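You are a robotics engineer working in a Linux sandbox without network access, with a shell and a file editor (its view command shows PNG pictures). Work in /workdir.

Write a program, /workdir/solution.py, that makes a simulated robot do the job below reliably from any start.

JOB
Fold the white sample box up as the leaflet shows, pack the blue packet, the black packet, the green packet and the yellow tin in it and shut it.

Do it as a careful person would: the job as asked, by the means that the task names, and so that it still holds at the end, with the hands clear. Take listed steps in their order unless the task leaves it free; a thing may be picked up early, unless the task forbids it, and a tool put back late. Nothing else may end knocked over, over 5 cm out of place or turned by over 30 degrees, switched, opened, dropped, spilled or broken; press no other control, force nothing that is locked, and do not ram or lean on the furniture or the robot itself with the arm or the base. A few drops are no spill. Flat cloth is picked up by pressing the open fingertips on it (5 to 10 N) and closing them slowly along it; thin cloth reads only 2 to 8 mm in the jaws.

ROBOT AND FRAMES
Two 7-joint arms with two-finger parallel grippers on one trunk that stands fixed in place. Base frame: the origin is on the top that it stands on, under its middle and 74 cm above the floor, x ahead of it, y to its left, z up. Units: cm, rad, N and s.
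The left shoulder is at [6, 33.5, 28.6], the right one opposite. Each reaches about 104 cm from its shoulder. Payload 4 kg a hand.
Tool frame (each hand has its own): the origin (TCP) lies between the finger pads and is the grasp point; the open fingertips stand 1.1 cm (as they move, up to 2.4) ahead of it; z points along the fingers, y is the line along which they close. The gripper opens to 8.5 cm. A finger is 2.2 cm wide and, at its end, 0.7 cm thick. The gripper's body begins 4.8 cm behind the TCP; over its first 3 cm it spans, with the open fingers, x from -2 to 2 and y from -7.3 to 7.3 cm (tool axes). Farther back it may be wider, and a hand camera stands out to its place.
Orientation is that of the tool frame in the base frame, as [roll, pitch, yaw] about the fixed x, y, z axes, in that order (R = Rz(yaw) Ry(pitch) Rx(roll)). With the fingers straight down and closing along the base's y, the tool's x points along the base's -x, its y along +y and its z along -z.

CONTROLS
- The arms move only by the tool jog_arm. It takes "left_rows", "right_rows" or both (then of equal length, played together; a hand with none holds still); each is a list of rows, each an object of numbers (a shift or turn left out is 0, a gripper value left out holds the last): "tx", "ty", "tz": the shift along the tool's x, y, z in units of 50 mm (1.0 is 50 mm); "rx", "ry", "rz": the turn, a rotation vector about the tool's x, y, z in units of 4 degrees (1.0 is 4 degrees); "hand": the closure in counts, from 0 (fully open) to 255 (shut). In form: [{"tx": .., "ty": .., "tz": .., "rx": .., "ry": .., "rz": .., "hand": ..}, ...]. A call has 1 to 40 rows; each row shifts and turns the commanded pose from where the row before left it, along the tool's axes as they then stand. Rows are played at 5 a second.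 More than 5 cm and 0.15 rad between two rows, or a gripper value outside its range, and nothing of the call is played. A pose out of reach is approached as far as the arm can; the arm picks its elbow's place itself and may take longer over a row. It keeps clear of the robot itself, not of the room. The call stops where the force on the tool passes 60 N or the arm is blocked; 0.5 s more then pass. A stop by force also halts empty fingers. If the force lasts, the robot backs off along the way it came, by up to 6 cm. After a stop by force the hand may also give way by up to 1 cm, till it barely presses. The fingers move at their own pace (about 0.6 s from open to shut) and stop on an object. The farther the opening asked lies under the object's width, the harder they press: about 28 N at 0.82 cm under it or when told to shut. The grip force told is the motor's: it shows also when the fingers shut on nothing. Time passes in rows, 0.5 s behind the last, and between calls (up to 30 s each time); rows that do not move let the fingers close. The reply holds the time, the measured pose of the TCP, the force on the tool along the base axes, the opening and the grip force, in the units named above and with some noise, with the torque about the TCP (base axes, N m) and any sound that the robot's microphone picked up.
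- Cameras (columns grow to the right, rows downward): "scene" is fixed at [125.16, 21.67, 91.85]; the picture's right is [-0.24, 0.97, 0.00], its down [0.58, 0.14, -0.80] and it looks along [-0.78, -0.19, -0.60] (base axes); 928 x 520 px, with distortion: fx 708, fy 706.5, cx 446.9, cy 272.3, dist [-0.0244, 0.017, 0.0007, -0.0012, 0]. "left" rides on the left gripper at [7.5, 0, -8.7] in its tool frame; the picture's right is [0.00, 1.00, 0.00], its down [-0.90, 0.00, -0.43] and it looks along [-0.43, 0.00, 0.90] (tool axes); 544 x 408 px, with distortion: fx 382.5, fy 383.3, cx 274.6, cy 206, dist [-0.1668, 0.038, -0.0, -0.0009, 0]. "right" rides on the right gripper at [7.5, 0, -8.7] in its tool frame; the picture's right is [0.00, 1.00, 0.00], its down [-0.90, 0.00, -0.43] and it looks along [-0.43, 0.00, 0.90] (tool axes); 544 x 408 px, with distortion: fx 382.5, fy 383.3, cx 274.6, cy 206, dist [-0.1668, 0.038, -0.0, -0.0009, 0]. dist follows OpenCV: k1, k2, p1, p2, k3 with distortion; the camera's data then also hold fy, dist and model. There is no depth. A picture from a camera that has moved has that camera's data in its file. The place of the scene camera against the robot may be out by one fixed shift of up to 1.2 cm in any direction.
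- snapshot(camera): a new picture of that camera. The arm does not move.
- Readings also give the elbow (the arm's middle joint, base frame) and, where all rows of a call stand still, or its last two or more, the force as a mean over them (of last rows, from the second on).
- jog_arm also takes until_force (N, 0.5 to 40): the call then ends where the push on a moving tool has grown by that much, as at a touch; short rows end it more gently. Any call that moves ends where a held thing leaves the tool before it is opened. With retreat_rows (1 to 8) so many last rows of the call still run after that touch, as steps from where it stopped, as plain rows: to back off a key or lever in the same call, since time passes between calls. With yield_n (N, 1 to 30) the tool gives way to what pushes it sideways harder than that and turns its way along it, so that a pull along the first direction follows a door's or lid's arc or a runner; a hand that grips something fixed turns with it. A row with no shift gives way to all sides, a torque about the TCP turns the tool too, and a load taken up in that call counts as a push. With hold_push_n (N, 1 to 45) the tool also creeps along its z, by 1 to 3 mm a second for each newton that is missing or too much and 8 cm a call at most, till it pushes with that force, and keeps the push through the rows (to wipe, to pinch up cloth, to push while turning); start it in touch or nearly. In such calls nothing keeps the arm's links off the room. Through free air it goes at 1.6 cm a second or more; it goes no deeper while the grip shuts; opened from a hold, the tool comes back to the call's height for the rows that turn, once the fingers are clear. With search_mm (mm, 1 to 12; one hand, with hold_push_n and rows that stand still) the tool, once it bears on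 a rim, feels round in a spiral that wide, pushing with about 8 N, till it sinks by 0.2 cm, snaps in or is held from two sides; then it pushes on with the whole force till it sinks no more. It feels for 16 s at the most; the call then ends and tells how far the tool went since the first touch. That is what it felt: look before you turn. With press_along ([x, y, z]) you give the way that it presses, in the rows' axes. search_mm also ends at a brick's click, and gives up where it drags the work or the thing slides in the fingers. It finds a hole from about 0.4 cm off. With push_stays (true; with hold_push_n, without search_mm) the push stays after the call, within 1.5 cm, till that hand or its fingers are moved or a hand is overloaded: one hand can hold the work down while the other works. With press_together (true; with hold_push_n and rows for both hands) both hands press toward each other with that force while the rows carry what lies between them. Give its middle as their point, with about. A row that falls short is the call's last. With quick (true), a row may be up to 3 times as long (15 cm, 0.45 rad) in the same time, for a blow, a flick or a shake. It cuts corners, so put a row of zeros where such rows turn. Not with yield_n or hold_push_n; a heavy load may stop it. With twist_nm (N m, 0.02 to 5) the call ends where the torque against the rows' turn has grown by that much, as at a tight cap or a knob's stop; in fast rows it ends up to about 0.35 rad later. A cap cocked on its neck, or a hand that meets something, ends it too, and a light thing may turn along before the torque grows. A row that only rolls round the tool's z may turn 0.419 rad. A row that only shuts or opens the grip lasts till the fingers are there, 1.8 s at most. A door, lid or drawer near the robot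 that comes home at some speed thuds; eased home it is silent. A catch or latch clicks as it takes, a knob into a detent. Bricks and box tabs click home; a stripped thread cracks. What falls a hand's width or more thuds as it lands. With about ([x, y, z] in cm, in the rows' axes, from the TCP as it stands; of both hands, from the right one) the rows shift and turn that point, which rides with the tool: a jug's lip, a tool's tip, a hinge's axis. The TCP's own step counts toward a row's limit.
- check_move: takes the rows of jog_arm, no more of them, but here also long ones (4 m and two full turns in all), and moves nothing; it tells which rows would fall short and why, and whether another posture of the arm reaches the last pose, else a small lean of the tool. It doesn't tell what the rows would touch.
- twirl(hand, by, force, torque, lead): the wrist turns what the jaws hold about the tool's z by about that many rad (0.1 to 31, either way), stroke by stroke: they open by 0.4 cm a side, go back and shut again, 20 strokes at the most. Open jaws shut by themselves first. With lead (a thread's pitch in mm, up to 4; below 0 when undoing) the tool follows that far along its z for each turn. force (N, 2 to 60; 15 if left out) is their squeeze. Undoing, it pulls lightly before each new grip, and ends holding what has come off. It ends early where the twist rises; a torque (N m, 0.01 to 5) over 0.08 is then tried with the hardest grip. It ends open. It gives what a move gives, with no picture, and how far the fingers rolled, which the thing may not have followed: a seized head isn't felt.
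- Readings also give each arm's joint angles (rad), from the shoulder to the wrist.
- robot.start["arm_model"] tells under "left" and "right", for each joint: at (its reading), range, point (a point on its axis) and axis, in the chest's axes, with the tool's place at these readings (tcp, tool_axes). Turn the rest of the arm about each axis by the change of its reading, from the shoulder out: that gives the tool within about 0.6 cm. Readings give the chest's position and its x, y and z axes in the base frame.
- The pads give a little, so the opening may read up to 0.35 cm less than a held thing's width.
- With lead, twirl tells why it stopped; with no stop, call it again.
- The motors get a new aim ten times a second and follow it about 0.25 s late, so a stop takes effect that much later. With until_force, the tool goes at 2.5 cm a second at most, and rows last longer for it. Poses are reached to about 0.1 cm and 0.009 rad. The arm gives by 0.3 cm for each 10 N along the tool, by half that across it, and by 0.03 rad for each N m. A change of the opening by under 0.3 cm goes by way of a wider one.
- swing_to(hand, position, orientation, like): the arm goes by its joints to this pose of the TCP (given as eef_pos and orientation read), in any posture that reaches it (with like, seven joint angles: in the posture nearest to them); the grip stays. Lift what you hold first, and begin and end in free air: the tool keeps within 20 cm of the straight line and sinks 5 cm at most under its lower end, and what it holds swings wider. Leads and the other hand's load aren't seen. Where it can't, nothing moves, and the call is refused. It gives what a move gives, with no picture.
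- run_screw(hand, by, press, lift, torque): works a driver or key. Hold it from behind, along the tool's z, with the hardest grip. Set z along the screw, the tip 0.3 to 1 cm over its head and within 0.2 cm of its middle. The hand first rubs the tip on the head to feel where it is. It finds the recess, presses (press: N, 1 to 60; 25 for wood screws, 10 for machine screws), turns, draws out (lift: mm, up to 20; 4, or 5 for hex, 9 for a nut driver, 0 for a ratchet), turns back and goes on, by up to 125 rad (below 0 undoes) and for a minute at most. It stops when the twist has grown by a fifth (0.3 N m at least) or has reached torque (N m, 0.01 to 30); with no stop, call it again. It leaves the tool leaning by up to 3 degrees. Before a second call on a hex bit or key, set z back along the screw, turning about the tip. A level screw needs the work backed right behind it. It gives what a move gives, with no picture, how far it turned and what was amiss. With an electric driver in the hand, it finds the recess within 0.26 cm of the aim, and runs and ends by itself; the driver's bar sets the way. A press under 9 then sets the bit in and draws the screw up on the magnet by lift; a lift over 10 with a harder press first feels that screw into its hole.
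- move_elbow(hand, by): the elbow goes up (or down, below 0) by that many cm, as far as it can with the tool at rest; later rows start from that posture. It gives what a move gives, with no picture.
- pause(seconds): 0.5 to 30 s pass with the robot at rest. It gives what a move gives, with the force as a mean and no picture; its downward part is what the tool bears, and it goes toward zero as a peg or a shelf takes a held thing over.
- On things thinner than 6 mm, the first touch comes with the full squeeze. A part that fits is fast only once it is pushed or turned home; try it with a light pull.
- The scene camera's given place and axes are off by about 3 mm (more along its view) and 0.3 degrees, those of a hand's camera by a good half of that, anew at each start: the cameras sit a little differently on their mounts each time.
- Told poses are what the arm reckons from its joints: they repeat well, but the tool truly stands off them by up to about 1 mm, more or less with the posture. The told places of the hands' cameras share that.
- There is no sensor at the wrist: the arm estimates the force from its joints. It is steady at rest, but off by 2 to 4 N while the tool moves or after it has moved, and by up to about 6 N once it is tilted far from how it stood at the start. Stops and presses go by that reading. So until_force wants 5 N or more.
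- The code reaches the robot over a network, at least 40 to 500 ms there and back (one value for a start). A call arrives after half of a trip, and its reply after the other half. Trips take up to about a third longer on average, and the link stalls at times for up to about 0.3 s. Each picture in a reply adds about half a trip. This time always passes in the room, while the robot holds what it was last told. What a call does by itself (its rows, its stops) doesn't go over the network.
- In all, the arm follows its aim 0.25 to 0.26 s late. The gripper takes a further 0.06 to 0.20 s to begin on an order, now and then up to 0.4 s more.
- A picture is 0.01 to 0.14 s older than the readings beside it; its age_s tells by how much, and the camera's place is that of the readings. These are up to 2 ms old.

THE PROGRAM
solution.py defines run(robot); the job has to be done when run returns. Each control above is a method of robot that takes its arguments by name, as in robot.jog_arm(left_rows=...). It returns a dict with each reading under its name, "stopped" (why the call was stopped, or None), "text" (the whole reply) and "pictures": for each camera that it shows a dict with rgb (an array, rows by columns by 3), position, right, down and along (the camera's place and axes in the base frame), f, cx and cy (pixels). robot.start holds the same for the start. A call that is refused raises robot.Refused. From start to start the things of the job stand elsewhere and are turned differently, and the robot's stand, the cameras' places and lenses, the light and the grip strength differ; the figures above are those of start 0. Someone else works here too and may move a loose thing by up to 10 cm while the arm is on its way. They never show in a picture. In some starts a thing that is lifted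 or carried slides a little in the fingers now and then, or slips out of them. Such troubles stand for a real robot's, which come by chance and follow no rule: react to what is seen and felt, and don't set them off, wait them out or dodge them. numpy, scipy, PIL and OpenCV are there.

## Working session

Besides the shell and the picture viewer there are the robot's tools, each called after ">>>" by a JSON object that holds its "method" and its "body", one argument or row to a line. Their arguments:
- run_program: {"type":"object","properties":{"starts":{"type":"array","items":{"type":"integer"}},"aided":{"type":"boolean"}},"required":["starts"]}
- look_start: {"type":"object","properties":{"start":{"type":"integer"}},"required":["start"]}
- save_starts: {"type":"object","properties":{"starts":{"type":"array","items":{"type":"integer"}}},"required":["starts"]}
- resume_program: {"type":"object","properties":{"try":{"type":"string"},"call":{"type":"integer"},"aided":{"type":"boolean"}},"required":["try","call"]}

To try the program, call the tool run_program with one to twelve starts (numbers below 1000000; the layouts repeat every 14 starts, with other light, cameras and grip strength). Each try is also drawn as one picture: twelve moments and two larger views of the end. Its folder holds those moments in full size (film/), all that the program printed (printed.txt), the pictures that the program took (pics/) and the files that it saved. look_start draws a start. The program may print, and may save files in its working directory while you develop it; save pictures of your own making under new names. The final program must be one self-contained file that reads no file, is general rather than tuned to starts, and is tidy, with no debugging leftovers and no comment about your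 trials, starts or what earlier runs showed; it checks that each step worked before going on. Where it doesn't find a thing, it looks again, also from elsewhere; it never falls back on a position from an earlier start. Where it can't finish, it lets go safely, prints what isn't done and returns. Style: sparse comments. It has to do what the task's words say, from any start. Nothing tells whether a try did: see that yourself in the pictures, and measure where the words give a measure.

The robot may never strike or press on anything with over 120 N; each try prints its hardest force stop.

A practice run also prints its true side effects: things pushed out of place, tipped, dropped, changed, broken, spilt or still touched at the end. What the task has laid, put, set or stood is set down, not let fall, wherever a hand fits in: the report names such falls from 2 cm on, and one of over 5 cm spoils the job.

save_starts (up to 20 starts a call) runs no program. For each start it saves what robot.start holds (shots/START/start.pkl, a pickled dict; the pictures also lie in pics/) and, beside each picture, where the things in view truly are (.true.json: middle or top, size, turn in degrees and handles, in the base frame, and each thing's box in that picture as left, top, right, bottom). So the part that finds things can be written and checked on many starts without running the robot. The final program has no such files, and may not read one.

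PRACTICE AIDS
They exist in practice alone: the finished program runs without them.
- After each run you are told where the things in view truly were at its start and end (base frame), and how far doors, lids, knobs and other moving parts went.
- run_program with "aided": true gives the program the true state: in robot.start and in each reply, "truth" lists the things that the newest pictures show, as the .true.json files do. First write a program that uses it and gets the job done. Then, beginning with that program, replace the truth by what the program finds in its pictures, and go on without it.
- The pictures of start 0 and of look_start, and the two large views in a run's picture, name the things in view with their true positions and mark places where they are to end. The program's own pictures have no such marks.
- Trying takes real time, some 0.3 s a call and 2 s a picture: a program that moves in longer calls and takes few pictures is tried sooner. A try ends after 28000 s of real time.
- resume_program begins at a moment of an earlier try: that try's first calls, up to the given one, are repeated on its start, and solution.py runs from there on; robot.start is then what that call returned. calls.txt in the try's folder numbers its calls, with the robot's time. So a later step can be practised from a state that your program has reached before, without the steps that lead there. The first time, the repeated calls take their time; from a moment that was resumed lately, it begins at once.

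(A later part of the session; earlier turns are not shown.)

```bash
cd /workdir; cat src/c_model.py src/e_steps.py
```

```text
# ---------------------------------------------------------------- the box and the things

# The box's frame: origin in the middle of its floor, x across, -y to the front wall, +y to the lid.
CARD = .3
SIGNS = (-1, 1)


def strip(y0, y1, half):
    return [(-half, y0), (half, y0), (half, y1), (-half, y1)]


def mirrored(outline, sx, sy=1):
    return [(sx * x, sy * y) for x, y in outline]


# name: parent, direction away from the hinge, the hinge's distance along it, outline on the flat blank
PANELS = {
    'floor': (None, Y, 0, strip(-7.66, 7.66, 8.65)),
    'front': ('floor', -Y, 7.66, strip(-7.66, -12.78, 8.79)),
    'top': ('front', -Y, 12.78, strip(-12.78, -13.43, 8.4)),
    'inner': ('top', -Y, 13.43, strip(-13.43, -18.45, 8.15)),
    'back': ('floor', Y, 7.66, strip(7.66, 12.77, 8.7)),
    'lid': ('back', Y, 12.77, strip(12.77, 27.04, 8.19)),
    'flap': ('lid', Y, 27.04, [(-7.7, 27.04), (7.7, 27.04), (6.5, 31.25), (-6.5, 31.25)]),
    **{('side', s): ('floor', s * X, 8.65, mirrored([(8.65, -7.35), (13.74, -7.35), (13.74, 7.35), (8.65, 7.35)], s))
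       for s in SIGNS},
    **{('ear', s, t): (('side', s), t * Y, 7.33,
                       mirrored([(8.95, 7.33), (13.55, 7.33), (13.55, 11.3), (12.55, 13.26), (8.95, 13.26)], s, t))
       for s in SIGNS for t in SIGNS},
    **{('wing', s): ('lid', s * X, 8.19, mirrored([(8.19, 13.4), (9.2, 13.6), (10.4, 14.8), (11.5, 16.3), (12.4, 18),
                                                    (12.4, 24.6), (8.19, 26.3)], s)) for s in SIGNS},
}
# name: length, width, height
THINGS = {'blue packet': (7, 3.6, 1.9), 'black packet': (6.6, 3, 1.7), 'green packet': (5.2, 4, 1.9),
          'yellow tin': (4.8, 4.8, 1.8)}
SLOTS = {'blue packet': (-3.2, -2.4), 'black packet': (3.4, 3.4), 'green packet': (3.1, -3.3), 'yellow tin': (-2.7, 4.3)}


def panels(angles):
    """Each panel's mid-plane outline and inner normal in the box's frame."""
    frames, out = {None: (np.eye(3), np.zeros(3))}, {}
    for name, (parent, away, distance, outline) in PANELS.items():
        R, t = frames[parent]
        hinge, Q = away * distance + CARD / 2 * Z, spin(np.cross(away, Z), np.radians(angles.get(name, 0)))
        R, t = frames[name] = R @ Q, t + R @ (hinge - Q @ hinge)
        out[name] = np.c_[outline, np.full(len(outline), CARD / 2)] @ R.T + t, R[:, 2]
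    return out


def edge_points(outline, spacing):
    return np.concatenate([np.linspace(a, b, int(norm(b - a) / spacing) + 1, endpoint=False)
                           for a, b in zip(outline, np.roll(outline, -1, 0))])


def box_points(angles, spacing=2.5):
    """Points on the edges of all panels and within the large ones."""
    shape = panels(angles)
    outlines = [mid for mid, _ in shape.values()]
    outlines += [(shape[k][0] + shape[k][0].mean(0)) / 2 for k in ('floor', 'lid')]
    points = np.concatenate([edge_points(outline, spacing) for outline in outlines])
    return points[np.unique(np.round(points / spacing * 2), axis=0, return_index=True)[1]]


def box_middle(angles):
    return np.mean([mid.mean(0) for mid, _ in panels(angles).values()], 0) * [1, 1, 0] + 2 * Y


def from_thing(name, place, points):
    """Distance across the table from a thing's outline."""
    p, half = abs(to_local(place, points)[..., :2]), np.array(THINGS[name][:2]) / 2
    if 'tin' in name:
        return norm(p) - half[0]
    return norm(np.maximum(p - half, 0)) + np.minimum((p - half).max(-1), 0)


def footprint(name):
    a, b = np.array(THINGS[name][:2]) / 2
    if 'tin' in name:
        return np.array([a * polar(t) for t in range(0, 360, 20)])
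    return np.array([(-a, -b), (a, -b), (a, b), (-a, b)])


def solid(name, place):
    outline = footprint(name)
    return to_base(place, np.concatenate([np.c_[outline, np.full(len(outline), z)] for z in (0, THINGS[name][2])]))


# ---------------------------------------------------------------- the folds, in the box's frame

Grasp = namedtuple('Grasp', 'p R width opening drawback')


def tip(point, R, gap=OPEN, edge=0., grip=None, push=(0, 0, 0)):
    """The pose that puts the fingertips' middle, plus edge, at point."""
    return np.asarray(point, float) - edge - R[:, 2] * tip_ahead(gap), R, gap if grip is None else grip, np.array(push)


def nudge(point, toward, lean=0, gap=OPEN, push=(0, 0, 0)):
    """Both fingertips side by side, their leading edge at point, the camera trailing."""
    R = facing(down(toward, lean), -toward)
    return tip(point, R, gap, -1.1 * R[:, 0], push=push)


def raised(pose, by):
    return (pose[0] + by * Z, *pose[1:3])


def centres_of(poses):
    return np.array([p + hand_balls(gap) @ R.T for p, R, gap, *_ in poses])


def key_poses(poses):
    """The first pose and the few others that differ most, in their order."""
    shapes = centres_of(poses)[:, [0, 7, HAND_BALLS - 1]]
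    chosen = [0]
    while True:
        away = norm(shapes[:, None] - shapes[chosen]).max(-1).min(-1)
        if away.max() < 4.5 or len(chosen) == 7:
            return [poses[i] for i in sorted(chosen)]
        chosen.append(away.argmax())


class Way:
    """One hand's part in a step: named stretches of poses, begun from a hover above the first."""

    def __init__(self, drawback=0., hover=7., foot=(0, 0), **stretches):
        self.stretches, self.drawback, self.foot = stretches, drawback, foot
        self.poses = [pose for stretch in stretches.values() for pose in stretch]
        self.hover = raised(self.poses[0], hover)
        self.keys = key_poses([self.hover] + self.poses)
        self.centres = centres_of(self.poses)
        self.helpers = [None]

    def __getitem__(self, name):
        return self.stretches[name]

    def from_points(self, points):
        return (norm(self.centres[:, :, None] - points) - RADII[:HAND_BALLS, None]).min(initial=9)

    def low(self):
        """Points that outline where the hand comes down to the height of the things."""
        radii = np.broadcast_to(RADII[:HAND_BALLS], self.centres.shape[:2])
        low = self.centres[..., 2] - radii < 2.2
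        return np.concatenate([self.centres[low] + radii[low][:, None] * d for d in (X, -X, Y, -Y)])


def holders(work, spots, away, standing, force):
    """Ways for the other hand to press the blank down, clear of the working hand and the standing walls."""
    walls = box_points(standing, 1)
    walls, found = walls[walls[:, 2] > 1], []
    for lean, turn, side in itertools.product((0, 20, 35), (0, 45, -45, 90, -90), (1, -1)):
        back = spin(Z, np.radians(turn)) @ away
        R = facing(down(-back, lean), side * back)
        for rank, spot in enumerate(spots):
            touch = tip((*spot, CARD + 1.1 * sin(lean)), R, 0)
            way = Way(lean / 60 + rank * .2, foot=spot, press=[raised(touch, .8), touch, (*touch[:3], -force * Z)])
            if (way.from_points(walls) > .1 and (lean or side > 0)
                    and apart(work.centres, way.centres[1], HAND, HAND).min() > 2.4):
                found.append(way)
                break
    return sorted(found, key=lambda way: way.drawback)


class Step:
    """goal: the hinge angles that it leaves; least: what they have to measure; feet: points that need the table."""
    feet, least, focus, manner = [], 0, (0, 0), {}

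    @property
    def measured(self):
        return [self.name]

    def sweep(self, angles):
        before = box_points(angles)
        moved = [box_points({**angles, **{k: a * u + angles.get(k, 0) * (1 - u) for k, a in self.goal.items()}})
                 for u in (.5, 1)]
        points = np.concatenate([before] + moved)
        return points[np.unique(np.round(points / 2), axis=0, return_index=True)[1]]


class Crease(Step):
    """Lifts a flat panel by the friction on its edge, gets under it and overbends it, as it springs back."""

    def __init__(self, hinge, point, length, over, dwell, rest, least, spots, standing, gap=OPEN):
        self.name, self.goal, self.least, self.dwell = hinge, {hinge: rest}, least, dwell
        self.out = out = PANELS[hinge][1]
        self.feet, self.focus = [(*point, -.5)], (0, 0 if point[1] < 10 else 17)
        self.radial = radial = lambda a: out * cos(a) + Z * sin(a)
        along = lambda a: Z * cos(a) - out * sin(a)

        def at(u, z, lean=0, push=(0, 0, 0)):
            return nudge((*point, z) + u * out, -out, lean, gap, push)

        def arc(a, r):
            return r * cos(a) + .15 * sin(a), .15 + r * sin(a) - .15 * cos(a)

        self.lifted = 30 if over else 52
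        ways = dict(
            catch=[at(length + .9, 1), at(length + .8, 0, 0, -2 * Z), at(length, 0, 0, -2 * Z),
                   at(length, 0, 0, -13 * out - 2 * Z)],
            lift=[at(*arc(a, length), 0, -13 * radial(a) + 3 * along(a)) for a in (0, 4, 15, 30, 42, 52)
                  if a <= self.lifted],
            back=[at(*arc(self.lifted / 2.3, length)), at(length + .7, .9 if over else 1.5)])
        if over:
            ways['under'] = [at(length + .5, 0), at(length, 0, 0, -8 * out)] + [
                at(length * cos(a), length * (sin(a) - sin(8)), 0, -8 * radial(a) + 3 * along(a)) for a in (25, 42)]
            ways['over'] = [at(length * cos(60), .6 * length, 8, -4 * out), at(*arc(90, .7 * length), 12, -5 * out)] + [
                at(*arc(a, .72 * length), np.clip(165 - a, 0, 12), 7 * along(a)) for a in np.linspace(105, over, 5)]
            ways['leave'] = [at(*arc(a, .75 * length), 12) for a in (145, 120) if a < over] + [
                at(*arc(90, .8 * length), 12), at(2, .9 * length, 12), at(3, 8, 12)]
        work = Way(**ways)
        work.helpers = holders(work, spots, -out, standing, 32)
        self.works = [work]

    def perform(self, act, way):
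        act.hold()
        caught = act.angles.get(self.name, 0) > 9
        for _ in range(0 if caught else 3):
            act.work(way['catch'][1:], .4)
            act.settle_on(way['catch'][-1], self.out)
            act.work(way['lift'], .35)
            caught = act.bears(way['lift'][-1], -self.radial(self.lifted)) > .4
            act.work(way['back'], .6)
            if caught:
                break
        if 'over' not in way.stretches:
            return need(caught, 'the edge slipped off the fingers')
        act.work(way['under'], .45)
        act.work(way['over'], .6)
        act.rig.wait(self.dwell)
        act.work(way['leave'], 1.2)


class Ear(Step):
    """Turns an ear in between the fingers, one outside it and one backing the side wall."""
    least = 68

    def __init__(self, s, t):
        self.name = ('ear', s, t)
        self.goal = {self.name: 86}

        def at(a, flip, z=1.3, u=.55, v=-.6):
            ear, inward = t * Y * cos(a) - s * X * sin(a), -t * Y * sin(a) - s * X * cos(a)
            corner = np.array([s * (8.65 + u + 1.1 * cos(a) + .35 * sin(a)), t * (7.33 + v), z])
            return tip(corner + ear * 1.65, facing(-Z, -flip * inward), 2.6)

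        self.works = [Way(hover=6, near=[at(0, f, u=3), at(0, f, u=1.5)],
                          turn=[at(a, f) for a in range(0, 91, 15)] + [at(90, f, v=-3.3)],
                          leave=[at(90, f, v=0), at(90, f, v=2.5), at(90, f, 7, v=2.8)]) for f in SIGNS]

    def perform(self, act, way):
        act.work(way['near'], 2)
        act.work(way['turn'], .6)
        act.rig.wait(1.5)
        act.work(way['leave'], 1.2)


class Front(Step):
    """Pulls the front wall up, rolls the inner wall over the ears and presses its tabs into the floor."""
    name, goal, least, feet = 'front', {'front': 90, 'top': 88, 'inner': 92}, 80, [(0, -7, 1.5)]

    def __init__(self):
        self.works = [self.way(flip) for flip in SIGNS]
        for work in self.works:
            work.helpers = holders(work, [(0, 2.5), (0, 4)], Y, WALLS, 30)

    @staticmethod
    def way(flip):
        def at(u, z, lean, gap, finger=0, grip=None):
            R = facing(down(Y, lean), flip * X)
            outward = R[:, 1] * np.sign(-R[1, 1])
            return tip((0, -7.66 - u, z), R, gap, finger * outward * gap / 2, grip)

        def pinch(a, lean, grip=0):
            return at(5.12 * cos(a) + .25 + 2.45 * sin(lean), .15 + 5.12 * sin(a) + 2.45 * cos(lean), lean, 0, 0, grip)

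        def close(u, z, lean, grip=None):
            return at(u, z, lean, (.15 - u) / cos(lean), -1, grip)

        def bear(lean, z, grip, y=0, push=0):
            R = facing(down(flip * X, lean), flip * X)
            return np.array([0, -7.16 + y, z]), R, grip, -push * Z

        return Way(
            hover=5,
            scoop=[at(11.8, 4, 25, 4.5, 1), at(11.6, .45, 25, 4.5, 1), at(10.3, .5, 25, 4.5, 1), at(8.6, 1.7, 25, 4.5, 1)]
            + [pinch(0, 25)] * 4,
            pull=[pinch(a, 25 - a / 3) for a in (15, 30, 45, 60, 75, 92)],
            free=[pinch(75, 10), pinch(55, 25)] + [pinch(55, 25, 4.3)] * 3 + [at(9, 13, 22, 4.3), at(10.5, 12, 22, 4.3, -1)],
            roll=[at(u, z, 22, 4.3, -1) for u, z in ((8.5, 7.3), (5, 8), (2.5, 8.7), (0, 8.8), (-2, 8.1), (-3.2, 6.7))]
            + [close(-3.6, 5.7, 22)],
            tuck=[close(-3.4, 4.6, 22), close(-2.6, 3.6, 12), close(-1.6, 3.2, 3)] + [close(-1.6, 3.2, 3, 0)] * 3,
            lean=[bear(0, 5.6, 0, -.17)] + [bear(0, 5.6, 1.3)] * 2 + [bear(45, 4.5, 1.3)],
            press=[bear(45, 2.9, 1.3), bear(45, 2.9, 1.3, 0, 22)] + [bear(45, 2.9, 0, 0, 22)] * 3
            + [bear(45, 2.9, 0, y, 44) for y in (0, -.5, .5, 0)],
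            ease=[bear(45, 2.9, 1.3, 0, 20)] * 2 + [bear(45, 3.4, 1.3)],
            leave=[bear(45, 3.4, 3)] * 2 + [bear(45, 5, 3.5), bear(45, 10, 3.5)])

    def perform(self, act, way):
        act.hold()
        if act.angles.get('front', 0) < 25:
            act.work(way['scoop'][1:2], 1.5)
            act.work(way['scoop'][2:], .5)
            need(act.rig.gap(act.worker) > .12, 'the inner wall is not between the fingers')
            act.work(way['pull'], .6)
            act.rig.wait(2)
            act.work(way['free'], 1.2)
        act.rig.heard = ''
        act.hold()
        act.work(way['roll'][:1], 2)
        act.work(way['roll'][1:], .6)
        act.work(way['tuck'], .4)
        act.work(way['lean'], .6)
        for _ in range(3):
            act.work(way['press'], .2)
            act.work(way['ease'], .4)
            if act.rig.heard.count('click') >= 2:
                break
        act.work(way['leave'], 1)
        need(act.rig.heard.count('click') >= 2, 'the tabs did not click home')


class Lid(Step):
    """Raises the back wall, tips the lid over its hinge, tucks the flap in and presses the lid level."""
    name, goal, least = 'lid', {'back': 90, 'lid': 90, 'flap': 90}, 84
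    feet, manner = [(0, -7.6, 1.5), (0, 7.6, 1.5), (0, 0, 6.5)], {'tilts': (-20, -8), 'height': 26, 'count': 2}

    def __init__(self):
        def rear(y, z, lean=30, push=(0, 0, 0)):
            return nudge((0, y, z), -Y, lean, push=push)

        def fore(y, z, lean=0, push=(0, 0, 0)):
            return nudge((0, y, z), Y, lean, push=push)

        def swing(a):
            end = [7.66, .15] + 5.11 * polar(.7 * a) + 14.27 * polar(a)
            return rear(*(end + (1.3 + a / 80) * polar(a + 68) + .15 * polar(a - 22)), 10)

        def on_lid(a, s):
            return [7.66, 5.26] + s * polar(90 + a) + .15 * polar(a)

        def on_flap(short, a):
            return [7.66, 5.26] + 14.27 * polar(180 - short) + 2.2 * polar(180 - short + a) + .15 * polar(90 - short + a)

        work = Way(
            loosen=[rear(30.8, 1.2, 10), rear(28.6, 1.2, 10)] + [swing(a) for a in (0, 5, 12, 22, 35, 50, 65, 80)],
            back=[swing(a) for a in (65, 50, 35, 25, 15)] + [rear(31, 7, 20)],
            up=[rear(*p) for p in ((29, 4.5), (23.5, 4.5), (20.5, 10.3), (16, 14), (12.8, 14.3), (10, 11.5), (7.9, 8.6))],
            wait=[rear(9.5, 8.4)],
            start=[rear(*on_lid(a, 3.5), push=-3 * Y) for a in (5, 20)],
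            tip=[rear(*on_lid(a, 3.5), push=-3 * Y) for a in (35, 45)] + [rear(*on_lid(60, 3.2), push=-3 * Y - 3 * Z)],
            pin=[rear(*on_lid(60, 1), push=-3 * Y - f * Z) for f in (10, 22)],
            leave=[rear(*on_lid(60, 1)), rear(9, 9)])
        pinches = [tip((0, -7.33, 2.6), facing(-Z, flip * X), 1, grip=3.5) for flip in SIGNS]
        work.helpers = [Way(
            pinch=[pinch] + [(*pinch[:2], .45)] * 3,
            let_go=[pinch] * 3 + [raised(pinch, 5), (pinch[0] + 5 * Z - 6 * Y, *pinch[1:3]), fore(-13, 7)],
            stop=[fore(-12, 2), fore(-7.85, 2)],
            duck=[fore(-7.85, 2.5, 30)],
            reach=[fore(-12, 4, 30), fore(-12, 14, 15), fore(*on_flap(30, 59) + [-.7, 1.3], 15)],
            tuck=[fore(*on_flap(*pair), 15) for pair in ((30, 59), (26, 80), (22, 100), (17, 105), (12, 102))],
            over=[fore(-8, 7, 15), fore(-8, 11, 10), fore(-3, 11, 5)],
            press=[fore(-3, 7), fore(-3, 5.3, 0, -3 * Z)],
            leave=[fore(-3, 6.2), fore(-3, 10)]) for pinch in pinches]
        self.works = [work]

    def sweep(self, angles):
        return np.concatenate([box_points({**angles, 'back': a, 'lid': b}) for a, b in ((0, 0), (40, 10), (90, 0))])

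    def perform(self, act, way):
        other = act.other
        act.help(other['pinch'])
        act.work(way['loosen'][1:2], .7)
        act.work(way['loosen'][2:], 1.2)
        act.rig.wait(2)
        act.work(way['back'], 1.2)
        act.work(way['up'], 1.2)
        act.rig.wait(2)
        act.work(way['wait'])
        act.help(other['let_go'], 3)
        act.help(other['stop'], 1.2)
        act.work(way['start'], .6)
        act.help(other['duck'], .6)
        act.work(way['tip'], .6)
        act.work(way['pin'], .4)
        act.help(other['reach'], 2)
        act.help(other['tuck'], .4)
        act.help(other['over'], 1.2)
        act.help(other['press'], .5)
        act.rig.wait(3)
        act.work(way['leave'], .5)
        act.help(other['leave'][:1], .3)
        act.help(other['leave'][1:], 2)


def grasps(name):
    """Ways to hold a thing, in its own frame."""
    found = []
    rolls = range(0, 360, 45 if 'tin' in name else 90)
    for cant, lean, roll, spare in itertools.product((0, 14, -14), (0, 15, -15, 30, -30), rolls, (2.5, 1.2)):
        width = THINGS[name][roll % 180 == 0]
        R = spin(Z, np.radians(roll)) @ spin(X, np.radians(cant)) @ spin(Y, np.radians(lean)) @ facing(-Z, X)
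        pose = tip((0, 0, .5 + .9 * abs(sin(lean)) + (width / 2 + .4) * abs(sin(cant))), R, width)
        drawback = abs(lean) / 30 + abs(cant) / 4 + 2 * (width > THINGS[name][1]) + 1.5 * (spare < 2)
        found.append(Grasp(pose[0], R, width, min(width + spare, OPEN), drawback))
    return sorted(found, key=lambda grasp: grasp.drawback)


class Pack(Step):
    """Only tells the planner that a hand has to reach a thing's slot."""
    goal, feet = {}, [(0, 0, 4)]

    def __init__(self, name):
        self.name = name
        self.works = [Way(g.drawback, put=placed((*SLOTS[name], 90), [(g.p, g.R, g.width + .8)]))
                      for g in grasps(name) if g.drawback < .6 and abs(g.R[1, 1]) > .9]


WALLS = {**{('side', s): 80 for s in SIGNS}, **{('ear', s, t): 86 for s in SIGNS for t in SIGNS}}


def all_steps():
    """Groups in their order; within a group any order will do."""
    tray = {**WALLS, **Front.goal}
    wings = {('wing', s): 92 for s in SIGNS}
    return [
        [Crease(('side', s), (8.65 * s, 0), 5.1, 138, 6, 80, 70, [(-3 * s, 0), (-5 * s, 0)], {('side', -s): 80})
         for s in SIGNS],
        [Ear(s, t) for s in SIGNS for t in SIGNS],
        [Crease('inner', (0, -13.1), 5.53, 0, 0, 25, 0, [(0, -1), (0, 2.5)], WALLS)],
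        [Front()],
        [Crease(('wing', s), (8.19 * s, 21.3), 4.22, 166, 2, 92, 84, [(-3 * s, 20), (-4.8 * s, 20)],
                {**tray, ('wing', -s): 92}, 4.5) for s in SIGNS]
        + [Crease('flap', (0, 27.04), 4.2, 112, 2, 59, 45, [(0, 18), (0, 16)], {**tray, **wings})],
        *([Pack(name)] for name in THINGS),
        [Lid()]]
```

```bash
cd /workdir; cat src/d_vision.py src/f_plan.py
```

```text
# ---------------------------------------------------------------- seeing

GRID_ORIGIN, GRID_SHAPE = np.array([-30., -90.]), (130, 180)
WOOD = np.array([.11, -.11])  # log(red/green), log(blue/green) of light wood against white
GROUND = np.dstack([*(np.indices(GRID_SHAPE) + GRID_ORIGIN[:, None, None]), np.zeros(GRID_SHAPE)])


def ramp(value, start, end):
    return np.clip((value - start) / (end - start), 0, 1)


def fill(mask, outline, label=1):
    cv2.fillConvexPoly(mask, np.round(np.clip(outline, -2e4, 2e4) * 16).astype(np.int32), label, cv2.LINE_8, 4)


def grow(mask, by):
    return cv2.distanceTransform((mask == 0).astype(np.uint8), cv2.DIST_L2, 5) <= by


def on_grid(outlines):
    mask = np.zeros(GRID_SHAPE, np.uint8)
    for outline in outlines:
        fill(mask, cv2.convexHull((outline[:, :2] - GRID_ORIGIN)[:, ::-1].astype(np.float32))[:, 0])
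    return mask > 0


def from_grid(grid, points):
    return ndimage.map_coordinates(grid, np.moveaxis(points[..., :2] - GRID_ORIGIN, -1, 0), order=1, mode='nearest')


class View:
    """An undistorted picture with the robot masked out and its colours measured against white."""

    def __init__(self, camera, picture, bodies, room=None):
        self.camera, self.eye = camera, np.array(picture['position'], float)
        self.axes = np.array([picture[k] for k in ('right', 'down', 'along')], float)
        rgb = cv2.GaussianBlur(np.asarray(picture['rgb'], np.float32), (0, 0), .8)
        self.shape = rgb.shape[:2]
        self.centre, self.f = np.array([picture['cx'], picture['cy']]), picture['f'] * .94
        lens = [np.array([[fx, 0, self.centre[0]], [0, fy, self.centre[1]], [0, 0, 1]])
                for fx, fy in ((picture['f'], picture.get('fy', picture['f'])), (self.f, self.f))]
        rgb = cv2.undistort(rgb, lens[0], np.array(picture.get('dist', [0] * 5), float), None, lens[1])
        self.bright = rgb.max(-1)
        self.chroma = np.log((rgb[..., ::2] + 6) / (rgb[..., 1:2] + 6))
        dip = cv2.morphologyEx(self.bright, cv2.MORPH_BLACKHAT, np.ones((9, 9), np.uint8))
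        self.valid = ndimage.binary_erosion(self.bright > 0, iterations=2) & ~self.robot_mask(bodies)
        self.open = self.valid & ~room.hides(self) if room else self.valid
        self.lines = cv2.GaussianBlur(dip / (dip + self.bright + 20) * self.open, (0, 0), 1)

    def robot_mask(self, bodies):
        mask = np.zeros(self.shape, np.uint8)
        for hand, centres in bodies.items():
            count = 6 if hand == self.camera else len(RADII)
            for centre, radius in zip(centres[:count], RADII):
                depth = (centre - self.eye) @ self.axes[2]
                if depth > radius + 1:
                    cv2.circle(mask, tuple(int(c) for c in self.project(centre)),
                               int(self.f * (radius + (.35 if hand == self.camera else 1.5)) / depth), 1, -1)
        return mask > 0

    def balance(self, white, level):
        """warm is 0 on card and 1 on the table top; tint is the colour across that direction."""
        self.level = level
        relative = (self.chroma - white) / (WOOD @ WOOD)
        self.warm, self.tint = relative @ WOOD, relative @ [-WOOD[1], WOOD[0]]
        self.lit = ramp(self.bright / level, .2, .35)
        off_white = np.hypot(np.maximum(self.warm, -.5 * self.warm), .7 * self.tint)
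        self.card = ((1 - 2 * ramp(off_white, .3, .7)) * self.lit * self.open).astype(np.float32)
        self.shaded_card = np.maximum(self.card, -.25 * ramp(self.bright / level, .6, .8) * (self.card < 0), dtype=np.float32)
        self.table = (self.warm > .5) & (self.warm < 2.2) & (abs(self.tint) < .6) & (self.lit > .5) & self.valid

    def project(self, points):
        d = (points - self.eye) @ self.axes.T
        return self.centre + self.f * d[..., :2] / np.maximum(d[..., 2:], .5)

    def sample(self, image, points):
        uv = self.project(points).astype(np.float32)
        return cv2.remap(image.astype(np.float32), uv[..., 0], uv[..., 1], cv2.INTER_LINEAR)

    def box_mask(self, place, shape):
        """1 on the box, 2 on outer faces that stand up: the table's light tints those."""
        mask, eye = np.zeros(self.shape, np.uint8), to_local(place, self.eye)
        faces = [(mid, normal, np.sign((eye - mid[0]) @ normal)) for mid, normal in shape.values()]
        for label in (1, 2):
            for mid, normal, side in faces:
                if label == 1 + (side < 0 and normal[2] > -.5):
                    fill(mask, self.project(to_base(place, mid + normal * CARD / 2 * side)), label)
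        return mask

    def thing_mask(self, name, place):
        mask = np.zeros(self.shape, np.uint8)
        fill(mask, cv2.convexHull(self.project(solid(name, place)).astype(np.float32))[:, 0])
        return mask

    def colour(self, name):
        """How well each pixel has the colour of a thing, 0 to 1."""
        warm, tint = self.warm, self.tint
        if 'blue' in name:
            likeness = ramp(-warm, .6, 1.3) * ramp(warm / np.minimum(tint, -.01), .9, 1.5)
        elif 'green' in name:
            likeness = ramp(-tint, .6, 1.2) * ramp(-warm / np.maximum(-tint, .01), -.35, -.15) * ramp(warm - tint, 0, .3)
        elif 'yellow' in name:
            likeness = ramp(warm, 1.7, 2.3) * ramp(tint / np.maximum(warm, .01), -1.15, -.9) * ramp(-tint, .3, .6)
        else:
            return ramp(self.bright / self.level, .62, .42) * ramp(np.hypot(warm, tint), .9, .6) * self.valid
        return likeness * ramp(self.bright / self.level, .12, .22) * self.valid


def guess_white(views):
    """A camera's white and its brightness, from the pair of colours that white things and wood make."""
    chroma = np.concatenate([v.chroma[v.valid & (v.bright > 90)][::5] for v in views])
    bright = np.concatenate([v.bright[v.valid & (v.bright > 90)][::5] for v in views])
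    counts = ndimage.gaussian_filter(np.histogram2d(*chroma.T, 80, [(-.4, .4)] * 2, weights=bright ** 3)[0], 1.5)
    wood = np.roll(counts, np.round(-100 * WOOD).astype(int), (0, 1))
    white = np.array(np.unravel_index((np.sqrt(counts) * wood).argmax(), counts.shape)) / 100 - .395
    return white, np.percentile(bright[norm(chroma - white) < .06], 80)


def climb(score, start, steps, rounds):
    """Pattern search with halving steps."""
    at, steps = np.array(start, float), np.array(steps, float)
    best = score(at)
    for _ in range(rounds):
        for _ in range(8):
            before = best
            for move in np.r_[np.diag(steps), -np.diag(steps)]:
                value = score(at + move) if move.any() else best
                if value > best:
                    at, best = at + move, value
            if best == before:
                break
        steps /= 2
    return at, best


def overlap(image, mask):
    return cv2.mean(image, mask)[0] * cv2.countNonZero(mask)


def search(evidence, outlines, yaws, rim):
    """Per grid cell, the best match of a shape against its rim, and the yaw of that match."""
    half = int(max(norm(o[:, :2]).max() for o in outlines) + rim) + 2
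    scores = []
    for yaw in yaws:
        mask = np.zeros((8 * half + 4, 8 * half + 4), np.uint8)
        for outline in outlines:
            fill(mask, to_base((half + .375, half + .375, yaw), outline)[:, 1::-1] * 4)
        ring = grow(mask > 0, 4 * rim) & (mask == 0)
        kernel = cv2.resize((mask / mask.sum() - ring / ring.sum()), (2 * half + 1,) * 2, interpolation=cv2.INTER_AREA)
        scores.append(cv2.filter2D(evidence.astype(float), -1, 16 * kernel, borderType=cv2.BORDER_CONSTANT))
    return np.max(scores, 0), np.array(yaws)[np.argmax(scores, 0)]


def peaks(scores, yaws, count, spacing):
    scores = scores.copy()
    for _ in range(count):
        cell = np.unravel_index(scores.argmax(), GRID_SHAPE)
        yield np.r_[GROUND[cell][:2], yaws[cell]]
        scores[norm(GROUND - GROUND[cell]) < spacing] = -9


def mosaic(views, image, height):
    seen = sum(v.sample(v.valid, GROUND + height * Z) for v in views)
    return sum(v.sample(image(v), GROUND + height * Z) for v in views) / (seen + .3)


def weight(view, place):
    """Makes pixel counts comparable between views; the hands' cameras are the better calibrated."""
    return (norm(view.eye - place * [1, 1, 0]) / view.f) ** 2 * (.15 if view.camera == 'scene' else 1)


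def fit_box(views, place, angles, loose=(), step=1.):
    """Fits the box's silhouette and cut edges: its place, and the angles of the hinges named in loose."""
    weights = [weight(v, place) for v in views]
    angles, expected, middle = dict(angles), angles, box_middle(angles)

    def covered(at, shape):
        masks = [v.box_mask(at, shape) for v in views]
        return sum(w * (overlap(v.card, mask & 1) + overlap(v.shaded_card, mask & 2))
                   for v, w, mask in zip(views, weights, masks))

    def slide(at, first, rounds):
        shape = panels(angles)

        def placed(move):
            yaw = at[2] + move[2]
            return np.r_[(to_base(at, middle + [*move[:2], 0]) - to_base((0, 0, yaw), middle))[:2], yaw]
        return placed(climb(lambda move: covered(placed(move), shape), (0, 0, 0), first * np.array([1, 1, 3]), rounds)[0])

    def rate(name, angle):
        shape = panels({**angles, name: angle})
        edge = edge_points(shape[name][0], .25)
        edge = to_base(place, edge[edge[:, 2] > max(edge[:, 2].max() - 1.2, 1.5)])
        lines = sum(v.sample(v.lines, edge[None]).sum() for v in views if v.camera != 'scene' and len(edge))
        return covered(place, shape) + .5 * lines - .01 * abs(angle - expected.get(name, 0))

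    place = slide(place, step, int(np.log2(step / .05)) + 1)
    for name in loose:
        coarse = max(range(0, 106, 3), key=lambda a: rate(name, a))
        angles[name] = max(range(coarse - 2, coarse + 3), key=lambda a: rate(name, a))
    return slide(place, .2, 3) if loose else place, angles


def box_match(views, place, angles):
    """Share of the outline that the pictures confirm, and the area of card that they show."""
    shape, good, total, area = panels(angles), 0, 1e-6, 0
    for v in views:
        labels, w = v.box_mask(place, shape), weight(v, place)
        mask, px = labels > 0, v.f / norm(v.eye - place * [1, 1, 0])
        inside, outside = grow(~mask, 1.5 * px) & ~grow(~mask, .3 * px), grow(mask, 1.5 * px) & ~grow(mask, .3 * px)
        votes = np.r_[v.card[inside & (labels == 1)], -v.card[outside]]
        good, total, area = good + w * votes[votes > 0].sum(), total + w * abs(votes).sum(), area + w * (v.card[mask] > 0).sum()
    return good / total, area


def find_box(views, angles, where=True):
    outlines = [mid for mid, _ in panels(angles).values()]
    scores, yaws = search(mosaic(views, lambda v: v.card, CARD), outlines, range(0, 360, 5), 3)
    fits = [fit_box(views, place, angles)[0] for place in peaks(np.where(where, scores, -9), yaws, 3, 5)]
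    return max(fits, key=lambda place: box_match(views, place, angles)[0])


def displaced(a, b):
    return max(norm(a[:2] - b[:2]), abs(wrap(a[2] - b[2])) / 5)


def in_view(views, name, place):
    return [v for v in views if v.sample(v.valid, solid(name, place)[None]).mean() > .85]


def thing_evidence(view, name, box):
    """Positive on the thing's colour and on glare, negative on table, box and other colours."""
    colour = view.colour(name)
    grey = ramp(np.hypot(np.maximum(view.warm, -.5 * view.warm), view.tint), .6, .35) * view.valid
    glare = grey * ~grow(view.box_mask(box[0], panels(box[1])) > 0, 2)
    plain = view.valid * ramp(view.bright / view.level, .12, .25)
    return np.maximum(colour, .4 * glare) - plain * (1 - np.maximum(colour, glare)), colour


def fit_thing(views, name, place, box, step=.8):
    """Returns the fitted place and how well shape and colour agree, 0 to 1."""
    place = np.array(place, float)
    views = in_view(views, name, place)
    if not views:
        return place, 0
    maps = [thing_evidence(v, name, box) for v in views]
    images, weights = [m[0].astype(np.float32) for m in maps], [weight(v, place) for v in views]

    def score(at):
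        return sum(w * overlap(image, v.thing_mask(name, at)) for v, image, w in zip(views, images, weights))
    turns = (0,) if 'tin' in name else (0, 45, 90, 135)
    place = max((climb(score, place + [0, 0, t], (step, step, 12 * ('tin' not in name)), 2) for t in turns),
                key=lambda fit: fit[1])[0]
    place = climb(score, place, (.2, .2, 3 * ('tin' not in name)), 3)[0]
    marks = []
    for v, (image, colour) in zip(views, maps):
        mask, px = v.thing_mask(name, place) > 0, v.f / norm(v.eye - place * [1, 1, 0])
        ring = grow(mask, 1.2 * px) & ~grow(mask, .4 * px)
        inside, around = (cv2.mean(np.dstack([image > 0, image > .2, colour]), m.astype(np.uint8)) for m in (mask, ring))
        marks.append((inside[0] - around[1], inside[2]))
    shape, colour = np.average(marks, 0, weights)
    return place, shape * ramp(colour, 0, .25)


def find_thing(views, name, box, where):
    """The best match for a thing among the grid cells in where."""
    def image(v):
        evidence, colour = thing_evidence(v, name, box)
        return np.maximum(evidence, 0) * .5 + colour
    scores, yaws = search(mosaic(views, image, 1.2), [solid(name, np.zeros(3))[:len(footprint(name))]],
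                          range(0, 180, 30), 2)
    remote = norm(GROUND[..., :2] - box[0][:2]) / 400
    fits = [fit_thing(views, name, place, box) for place in peaks(scores - remote - 9 * ~where, yaws, 4, 5)]
    return max(fits, key=lambda fit: fit[1] - norm(fit[0][:2] - box[0][:2]) / 300)


class Room:
    """What stands around the work. Space is free where a camera saw table or floor through it."""
    LEVELS = np.arange(0, 29, 2.)

    def __init__(self, views, blank, things):
        shape = panels({})
        cleared = grow(on_grid([to_base(blank, mid) for mid, _ in shape.values()]), 1.5)
        cleared |= grow(on_grid([solid(*thing) for thing in things.items()]), 2.5)
        vivid = np.concatenate([np.arctan2(v.tint, v.warm)[v.valid & (np.hypot(v.warm, v.tint) > 2.5)] for v in views])
        hue = np.median(vivid)
        floors = [v.valid & (np.hypot(v.warm, v.tint) > 2) & (abs(np.arctan2(v.tint, v.warm) - hue) < .25) for v in views]
        bare = []
        for v, floor in zip(views, floors):
            card = v.box_mask(blank, shape) > 0
            rim = grow(card, 9) & ~grow(card, 4) & v.valid
            if (~(v.table | floor) & rim).sum() > .06 * rim.sum():
                card[:] = False
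            seen = v.table | floor | card & (v.card > 0)
            bare.append(ndimage.binary_erosion(ndimage.binary_closing(seen, iterations=3), iterations=2))
        columns = from_columns(GROUND) < 1.5
        table = sum(v.sample(v.table, GROUND) > .5 for v in views)
        floor = sum(v.sample(floor, GROUND) > .5 for v, floor in zip(views, floors))
        labels = ndimage.label(ndimage.binary_opening((table > 2 * floor) | cleared & (floor == 0), iterations=2))[0]
        top = labels == np.bincount(labels[cleared & (labels > 0)]).argmax()
        self.top = on_grid([GROUND[top]]) & (floor <= table)
        self.inland = ndimage.distance_transform_edt(self.top) - ndimage.distance_transform_edt(~self.top)
        layers = []
        for z in self.LEVELS:
            hidden = sum(v.sample(image, GROUND + z * Z) > .5 for v, image in zip(views, bare)) == 0
            if z == 0:
                hidden = ndimage.binary_opening(hidden & ~cleared & ~columns & (self.inland > -3), np.ones((2, 2)))
            else:
                hidden &= grow(layers[-1], 1.5) & ~columns & ~(cleared & (z < 9))
            layers.append(hidden)
        self.solid = np.dstack(layers)
        self.roomy = (ndimage.uniform_filter(layers[0] * 1., 13) < .45) & (self.inland > -1) & ~columns
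        self.distance = ndimage.distance_transform_edt(~self.solid, sampling=(1, 1, 2))

    def free(self, points):
        """Distance to the nearest fixed thing other than the table top and the robot."""
        index = np.concatenate([points[..., :2] - GRID_ORIGIN, points[..., 2:] / 2], -1)
        distance = ndimage.map_coordinates(self.distance, np.moveaxis(index, -1, 0), order=1, mode='nearest')
        return np.hypot(distance, np.maximum(points[..., 2] - self.LEVELS[-1], 0))

    def clearance(self, centres):
        own = from_columns(centres[..., :-1, :]) - RADII[:-1]
        return np.minimum((self.free(centres) - RADII).min(-1), own.min(-1))

    def hides(self, view):
        """Pixels that show a fixed thing or the robot's stand."""
        v, u = np.mgrid[3.5:view.shape[0]:8, 3.5:view.shape[1]:8]
        rays = np.dstack([(u - view.centre[0]) / view.f, (v - view.centre[1]) / view.f, 1 + 0 * u]) @ view.axes
        heights = np.arange(.5, min(view.eye[2], 60), 1.5)[:, None, None, None]
        points = view.eye + rays * (heights - view.eye[2]) / np.minimum(rays[..., 2:], -.05)
        hit = (np.minimum(self.free(points), from_columns(points)) < .8).any(0)
        return cv2.resize(hit.astype(np.uint8), view.shape[::-1], interpolation=cv2.INTER_NEAREST) > 0



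# ---------------------------------------------------------------- choosing hands and places

ENOUGH, AMPLE = .7, 2.5
Choice = namedtuple('Choice', 'step work hand helper')


def spread(points, places):
    c, s = cos(places[:, 2:]), sin(places[:, 2:])
    x, y, z = np.asarray(points, float).T
    return np.stack([places[:, :1] + c * x - s * y, places[:, 1:2] + s * x + c * y, z + 0 * c], -1)


def touching(things, points, places):
    """Per place of the box, which of the things lie at these points."""
    world = spread(points[points[:, 2] < 2.5], places)
    return np.array([from_thing(name, at, world).min(1, initial=9) < 1.2 for name, at in things.items()],
                    bool).reshape(len(things), len(places)).T


def is_flat(angles):
    return max(angles.get(('side', s), 0) for s in SIGNS) <= 60


def grips(angles):
    """Ways to take hold of the box: by a standing wall or, while it is flat, by pressing on it."""
    found = []
    walls = [(name, s) for name, s in itertools.product([('side', -1), ('side', 1), 'front'], SIGNS)
             if angles.get(name, 0) > 60]
    for name, flip in walls:
        _, out, distance, _ = PANELS[name]
        along, lean = np.cross(out, Z), 90 - min(angles[name], 90)
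        thick, inset = (1, .33) if name == 'front' else (CARD, 0)
        for slant in (0, 25, -25):
            R = spin(out * cos(lean) - Z * sin(lean), np.radians(slant)) @ facing(down(-out, lean), flip * along)
            pose = tip(out * (distance - inset + 2.6 * sin(lean)) + 2.7 * Z, R, thick, grip=3.5)
            found.append(Way(abs(slant) / 50, take=[pose], hold=[(*pose[:2], thick - .8)]))
    if is_flat(angles):
        for spot, lean, turn in itertools.product(((0, 3), (0, -5), (0, 11)), (0, 20), range(0, 360, 90)):
            back = np.r_[polar(turn), 0]
            touch = tip((*spot, CARD + 1.1 * sin(lean)), facing(down(-back, lean), back), 6)
            found.append(Way(lean / 40 + abs(spot[1] - 3) / 16, take=[raised(touch, .8)], hold=[(*touch[:3], -18 * Z)]))
    return found


class Planner:
    def __init__(self, room):
        self.room, self.doubts = room, Counter()

    def reach(self, hand, poses, places, roll_limit=3.3):
        """An arm's leeway in poses that are given in a frame at each of the places, and its balls."""
        centres, q = (np.stack(part, 1) for part in zip(*(balls(hand, *to_base(places, *pose[:2]), pose[2])
                                                          for pose in poses)))
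        roll = abs(np.unwrap(q[..., 6], axis=1))
        return np.minimum.reduce([joint_margin(q), self.room.clearance(centres), (roll_limit - roll) * 6]).min(1), centres

    def footing(self, feet, places):
        feet = np.array(feet, float)
        return (from_grid(self.room.inland, spread(feet, places)) - feet[:, 2]).min(1) + ENOUGH

    def box_leeway(self, points, places):
        world = spread(points, places)
        return np.minimum(self.room.free(world).min(1), from_columns(world[:, points[:, 2] > 1]).min(1, initial=9))

    def rate(self, step, places, angles):
        """A mark for the best way to do a step at each place (below 0: none), and that way."""
        marks, choices = np.full(len(places), -9.), [None] * len(places)
        limit = np.minimum(self.footing([*step.feet, (*box_middle(angles)[:2], 3)], places), AMPLE)
        for work, hand in itertools.product(step.works, HANDS):
            live = np.flatnonzero((limit >= ENOUGH) & (marks < limit - .2))
            margin, centres = self.reach(hand, work.keys, places[live])
            margin = np.minimum(margin, limit[live])
            for helper in work.helpers:
                choice = Choice(step, work, hand, helper)
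                drawback = .3 * (work.drawback + (helper.drawback if helper else 0)) + .4 * self.doubts[choice]
                some = np.flatnonzero((margin >= ENOUGH) & (margin - drawback > marks[live] + .1))
                both = self.with_helper(choice, places[live[some]], centres[some], margin[some]) if helper else margin[some]
                mark = np.where(both >= ENOUGH, np.maximum(both - drawback, 0), -9)
                for i, value in zip(live[some], mark):
                    if value > marks[i]:
                        marks[i], choices[i] = value, choice
        live = np.flatnonzero(marks >= 0)
        free = self.box_leeway(step.sweep(angles), places[live])
        marks[live] = np.where(free >= ENOUGH, np.minimum(marks[live], free), -9)
        return marks, choices

    def with_helper(self, choice, places, worker, margin):
        own, helper = self.reach(OTHER[choice.hand], choice.helper.keys, places)
        margin = np.minimum.reduce([margin, own, self.footing([(*choice.helper.foot, 2)], places)])
        for some in np.array_split(np.flatnonzero(margin >= ENOUGH), len(margin) // 500 + 1):
            a, b = worker[some, :, None], helper[some, None]
            between = np.minimum(apart(a, b, ARM), apart(a, b, HAND, ARM)).min((1, 2))
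            margin[some] = np.minimum(margin[some], between - 1)
        return margin

    def choose(self, steps, place, angles):
        rated = [self.rate(step, place[None], angles) for step in steps]
        marks, choices = max(rated, key=lambda r: r[0][0])
        return choices[0] if marks[0] >= 0 else None

    def ways_about(self, place, angles, things):
        """The places that the box can be slid to, each with its cost, its forerunner and the grips that reach it."""
        ways = grips(angles)
        turns = 1 if is_flat(angles) else 36
        axes = [np.arange(low + (at - low) % 2, high, 2) for at, low, high in zip(place, (-10, -70), (80, 70))]
        cells = np.stack(np.meshgrid(*axes, place[2] + 10 * np.arange(turns), indexing='ij'), -1)
        places, here = cells.reshape(-1, 3), norm(cells - place).argmin()
        footing = self.footing([(*box_middle(angles)[:2], 4), (0, 0, 3)], places)
        keep = np.flatnonzero(footing >= min(footing[here], ENOUGH))
        points = box_points(angles, 3.5)
        free = self.box_leeway(points, places[keep])
        passable = free >= min(free[keep == here][0] - .05, 1.2)
        keep, free = keep[passable], free[passable]
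        options = list(itertools.product(ways, HANDS))
        held = np.array([self.reach(hand, way['take'], places[keep], 3)[0] >= ENOUGH for way, hand in options]).T
        usable = held.any(1) | (keep == here)
        keep, free, held = keep[usable], free[usable], held[usable]
        toll = (1 + 3 * ramp(free, 3, .5) + .5 * touching(things, points, places[keep]).sum(1)
                + ramp(from_columns(spread(points, places[keep])).min(1), 0, -2))
        number = np.full(len(places), -1)
        number[keep] = np.arange(len(keep))
        number = np.pad(number.reshape(cells.shape[:3]), ((1, 1), (1, 1), (0, 0)), constant_values=-1)
        edges = []
        for move in itertools.product((-1, 0, 1), (-1, 0, 1), (0, 1) if turns > 1 else (0,)):
            other = np.roll(number, move, (0, 1, 2))
            a, b = number[(number >= 0) & (other >= 0)], other[(number >= 0) & (other >= 0)]
            shared = (held[a] & held[b]).any(1)
            edges.append(np.c_[a, b, norm(np.multiply(move, (1, 1, 1.3))) * (toll[a] + toll[b])][shared])
        a, b, length = np.concatenate(edges).T
        graph = sparse.csr_matrix((length, (a.astype(int), b.astype(int))), (len(keep),) * 2)
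        cost, before = dijkstra(graph, False, np.flatnonzero(keep == here)[0], True)
        return places[keep], cost, before, held, options

    def worth(self, groups, places, angles, things, floor):
        """How much of the remaining work can be done at each place."""
        value, live = np.zeros(len(places)), np.arange(len(places))
        for rank, group in enumerate(groups):
            marks = np.array([self.rate(step, places[live], angles)[0] for step in group])
            for step, good in zip(group, marks >= floor):
                zone = np.r_[step.works[0].low()[::3], box_points(angles, 3.5)]
                value[live[good]] -= touching(things, zone, places[live[good]]).sum(1) * 5 / len(group)
            value[live] += np.where(marks >= floor, 10 + 6 * marks, 0).sum(0)
            if rank == 0:
                value[(marks < floor).all(0)] = -np.inf
            live = live[(marks >= floor).all(0)]
            angles = {**angles, **{k: a for step in group for k, a in step.goal.items()}}
        return value

    def relocation(self, groups, place, angles, things):
        """The first slide toward a place where the work can go on: hand, grip and the places on the way."""
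        places, cost, before, held, options = self.ways_about(place, angles, things)
        near = np.argsort(cost)[1:np.isfinite(cost).sum()]
        for floor in (1.2, 0):
            value = (self.worth(groups, places[near], angles, things, floor) - cost[near] / 2
                     - np.maximum(22 - places[near, 0], 0))
            if np.isfinite(value).any():
                break
        need(np.isfinite(value).any(), 'there is no place where the arms can do the next fold')
        path = [near[value.argmax()]]
        while before[path[0]] >= 0:
            path.insert(0, before[path[0]])
        return places[path], held[path], options

    def viewpoint(self, focus, height, tilts, liking):
        """A hand and a pose for a picture of a point; liking(hand, pose) decides among those within reach."""
        options = []
        for hand, azimuth, (rank, tilt) in itertools.product(HANDS, range(0, 360, 20), enumerate(tilts)):
            out = np.r_[polar(azimuth), 0]
            R = facing(down(out, tilt), out)
            pose = focus + height * (Z + out * np.tan(np.radians(21 - tilt))) - R @ (7.5, 0, -8.7), R, OPEN
            margin = self.reach(hand, [pose], np.zeros((1, 3)), 2.9)[0][0]
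            sight = np.linspace(focus + 3 * Z, pose[0], 12)
            if margin > 1.5:
                clear = min(from_columns(sight).min(), self.room.free(sight).min(), 8)
                options.append((liking(hand, pose) - rank + clear / 2 + min(margin, 5) / 3, hand, pose))
        need(options, 'no hand can get a look')
        return max(options, key=lambda option: option[0])[1:]

    def can_hold(self, hand, grasp, gap, places, obstacles):
        pose = grasp.p, grasp.R, gap
        margin, centres = self.reach(hand, [raised(pose, 7), pose], places, 3.1)
        near = (obstacles.query(centres[:, 1, HAND])[0] - RADII[HAND]).min(1)
        margin = np.minimum(np.minimum(margin, near + 1), AMPLE)
        return np.where(margin >= ENOUGH, margin, -np.inf)

    def transfer(self, name, source, targets, merits, obstacles, worst):
        """The best hand, grasp and target for moving a thing, or None."""
        best, found = -np.inf, None
        for grasp, hand in itertools.product(grasps(name), HANDS):
            drawback = grasp.drawback + self.doubts[name, hand, grasp.R.tobytes()]
            if grasp.drawback > worst or AMPLE + merits.max(initial=-np.inf) - drawback <= best:
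                continue
            take = self.can_hold(hand, grasp, grasp.opening, source[None], obstacles)[0]
            live = np.flatnonzero(take + merits - drawback > best)
            if len(live):
                put = self.can_hold(hand, grasp, grasp.width + .8, targets[live], obstacles)
                value = np.minimum(take, put) + merits[live] - drawback
                if value.max() > best:
                    best, found = value.max(), (hand, grasp, targets[live[value.argmax()]])
        return found
```

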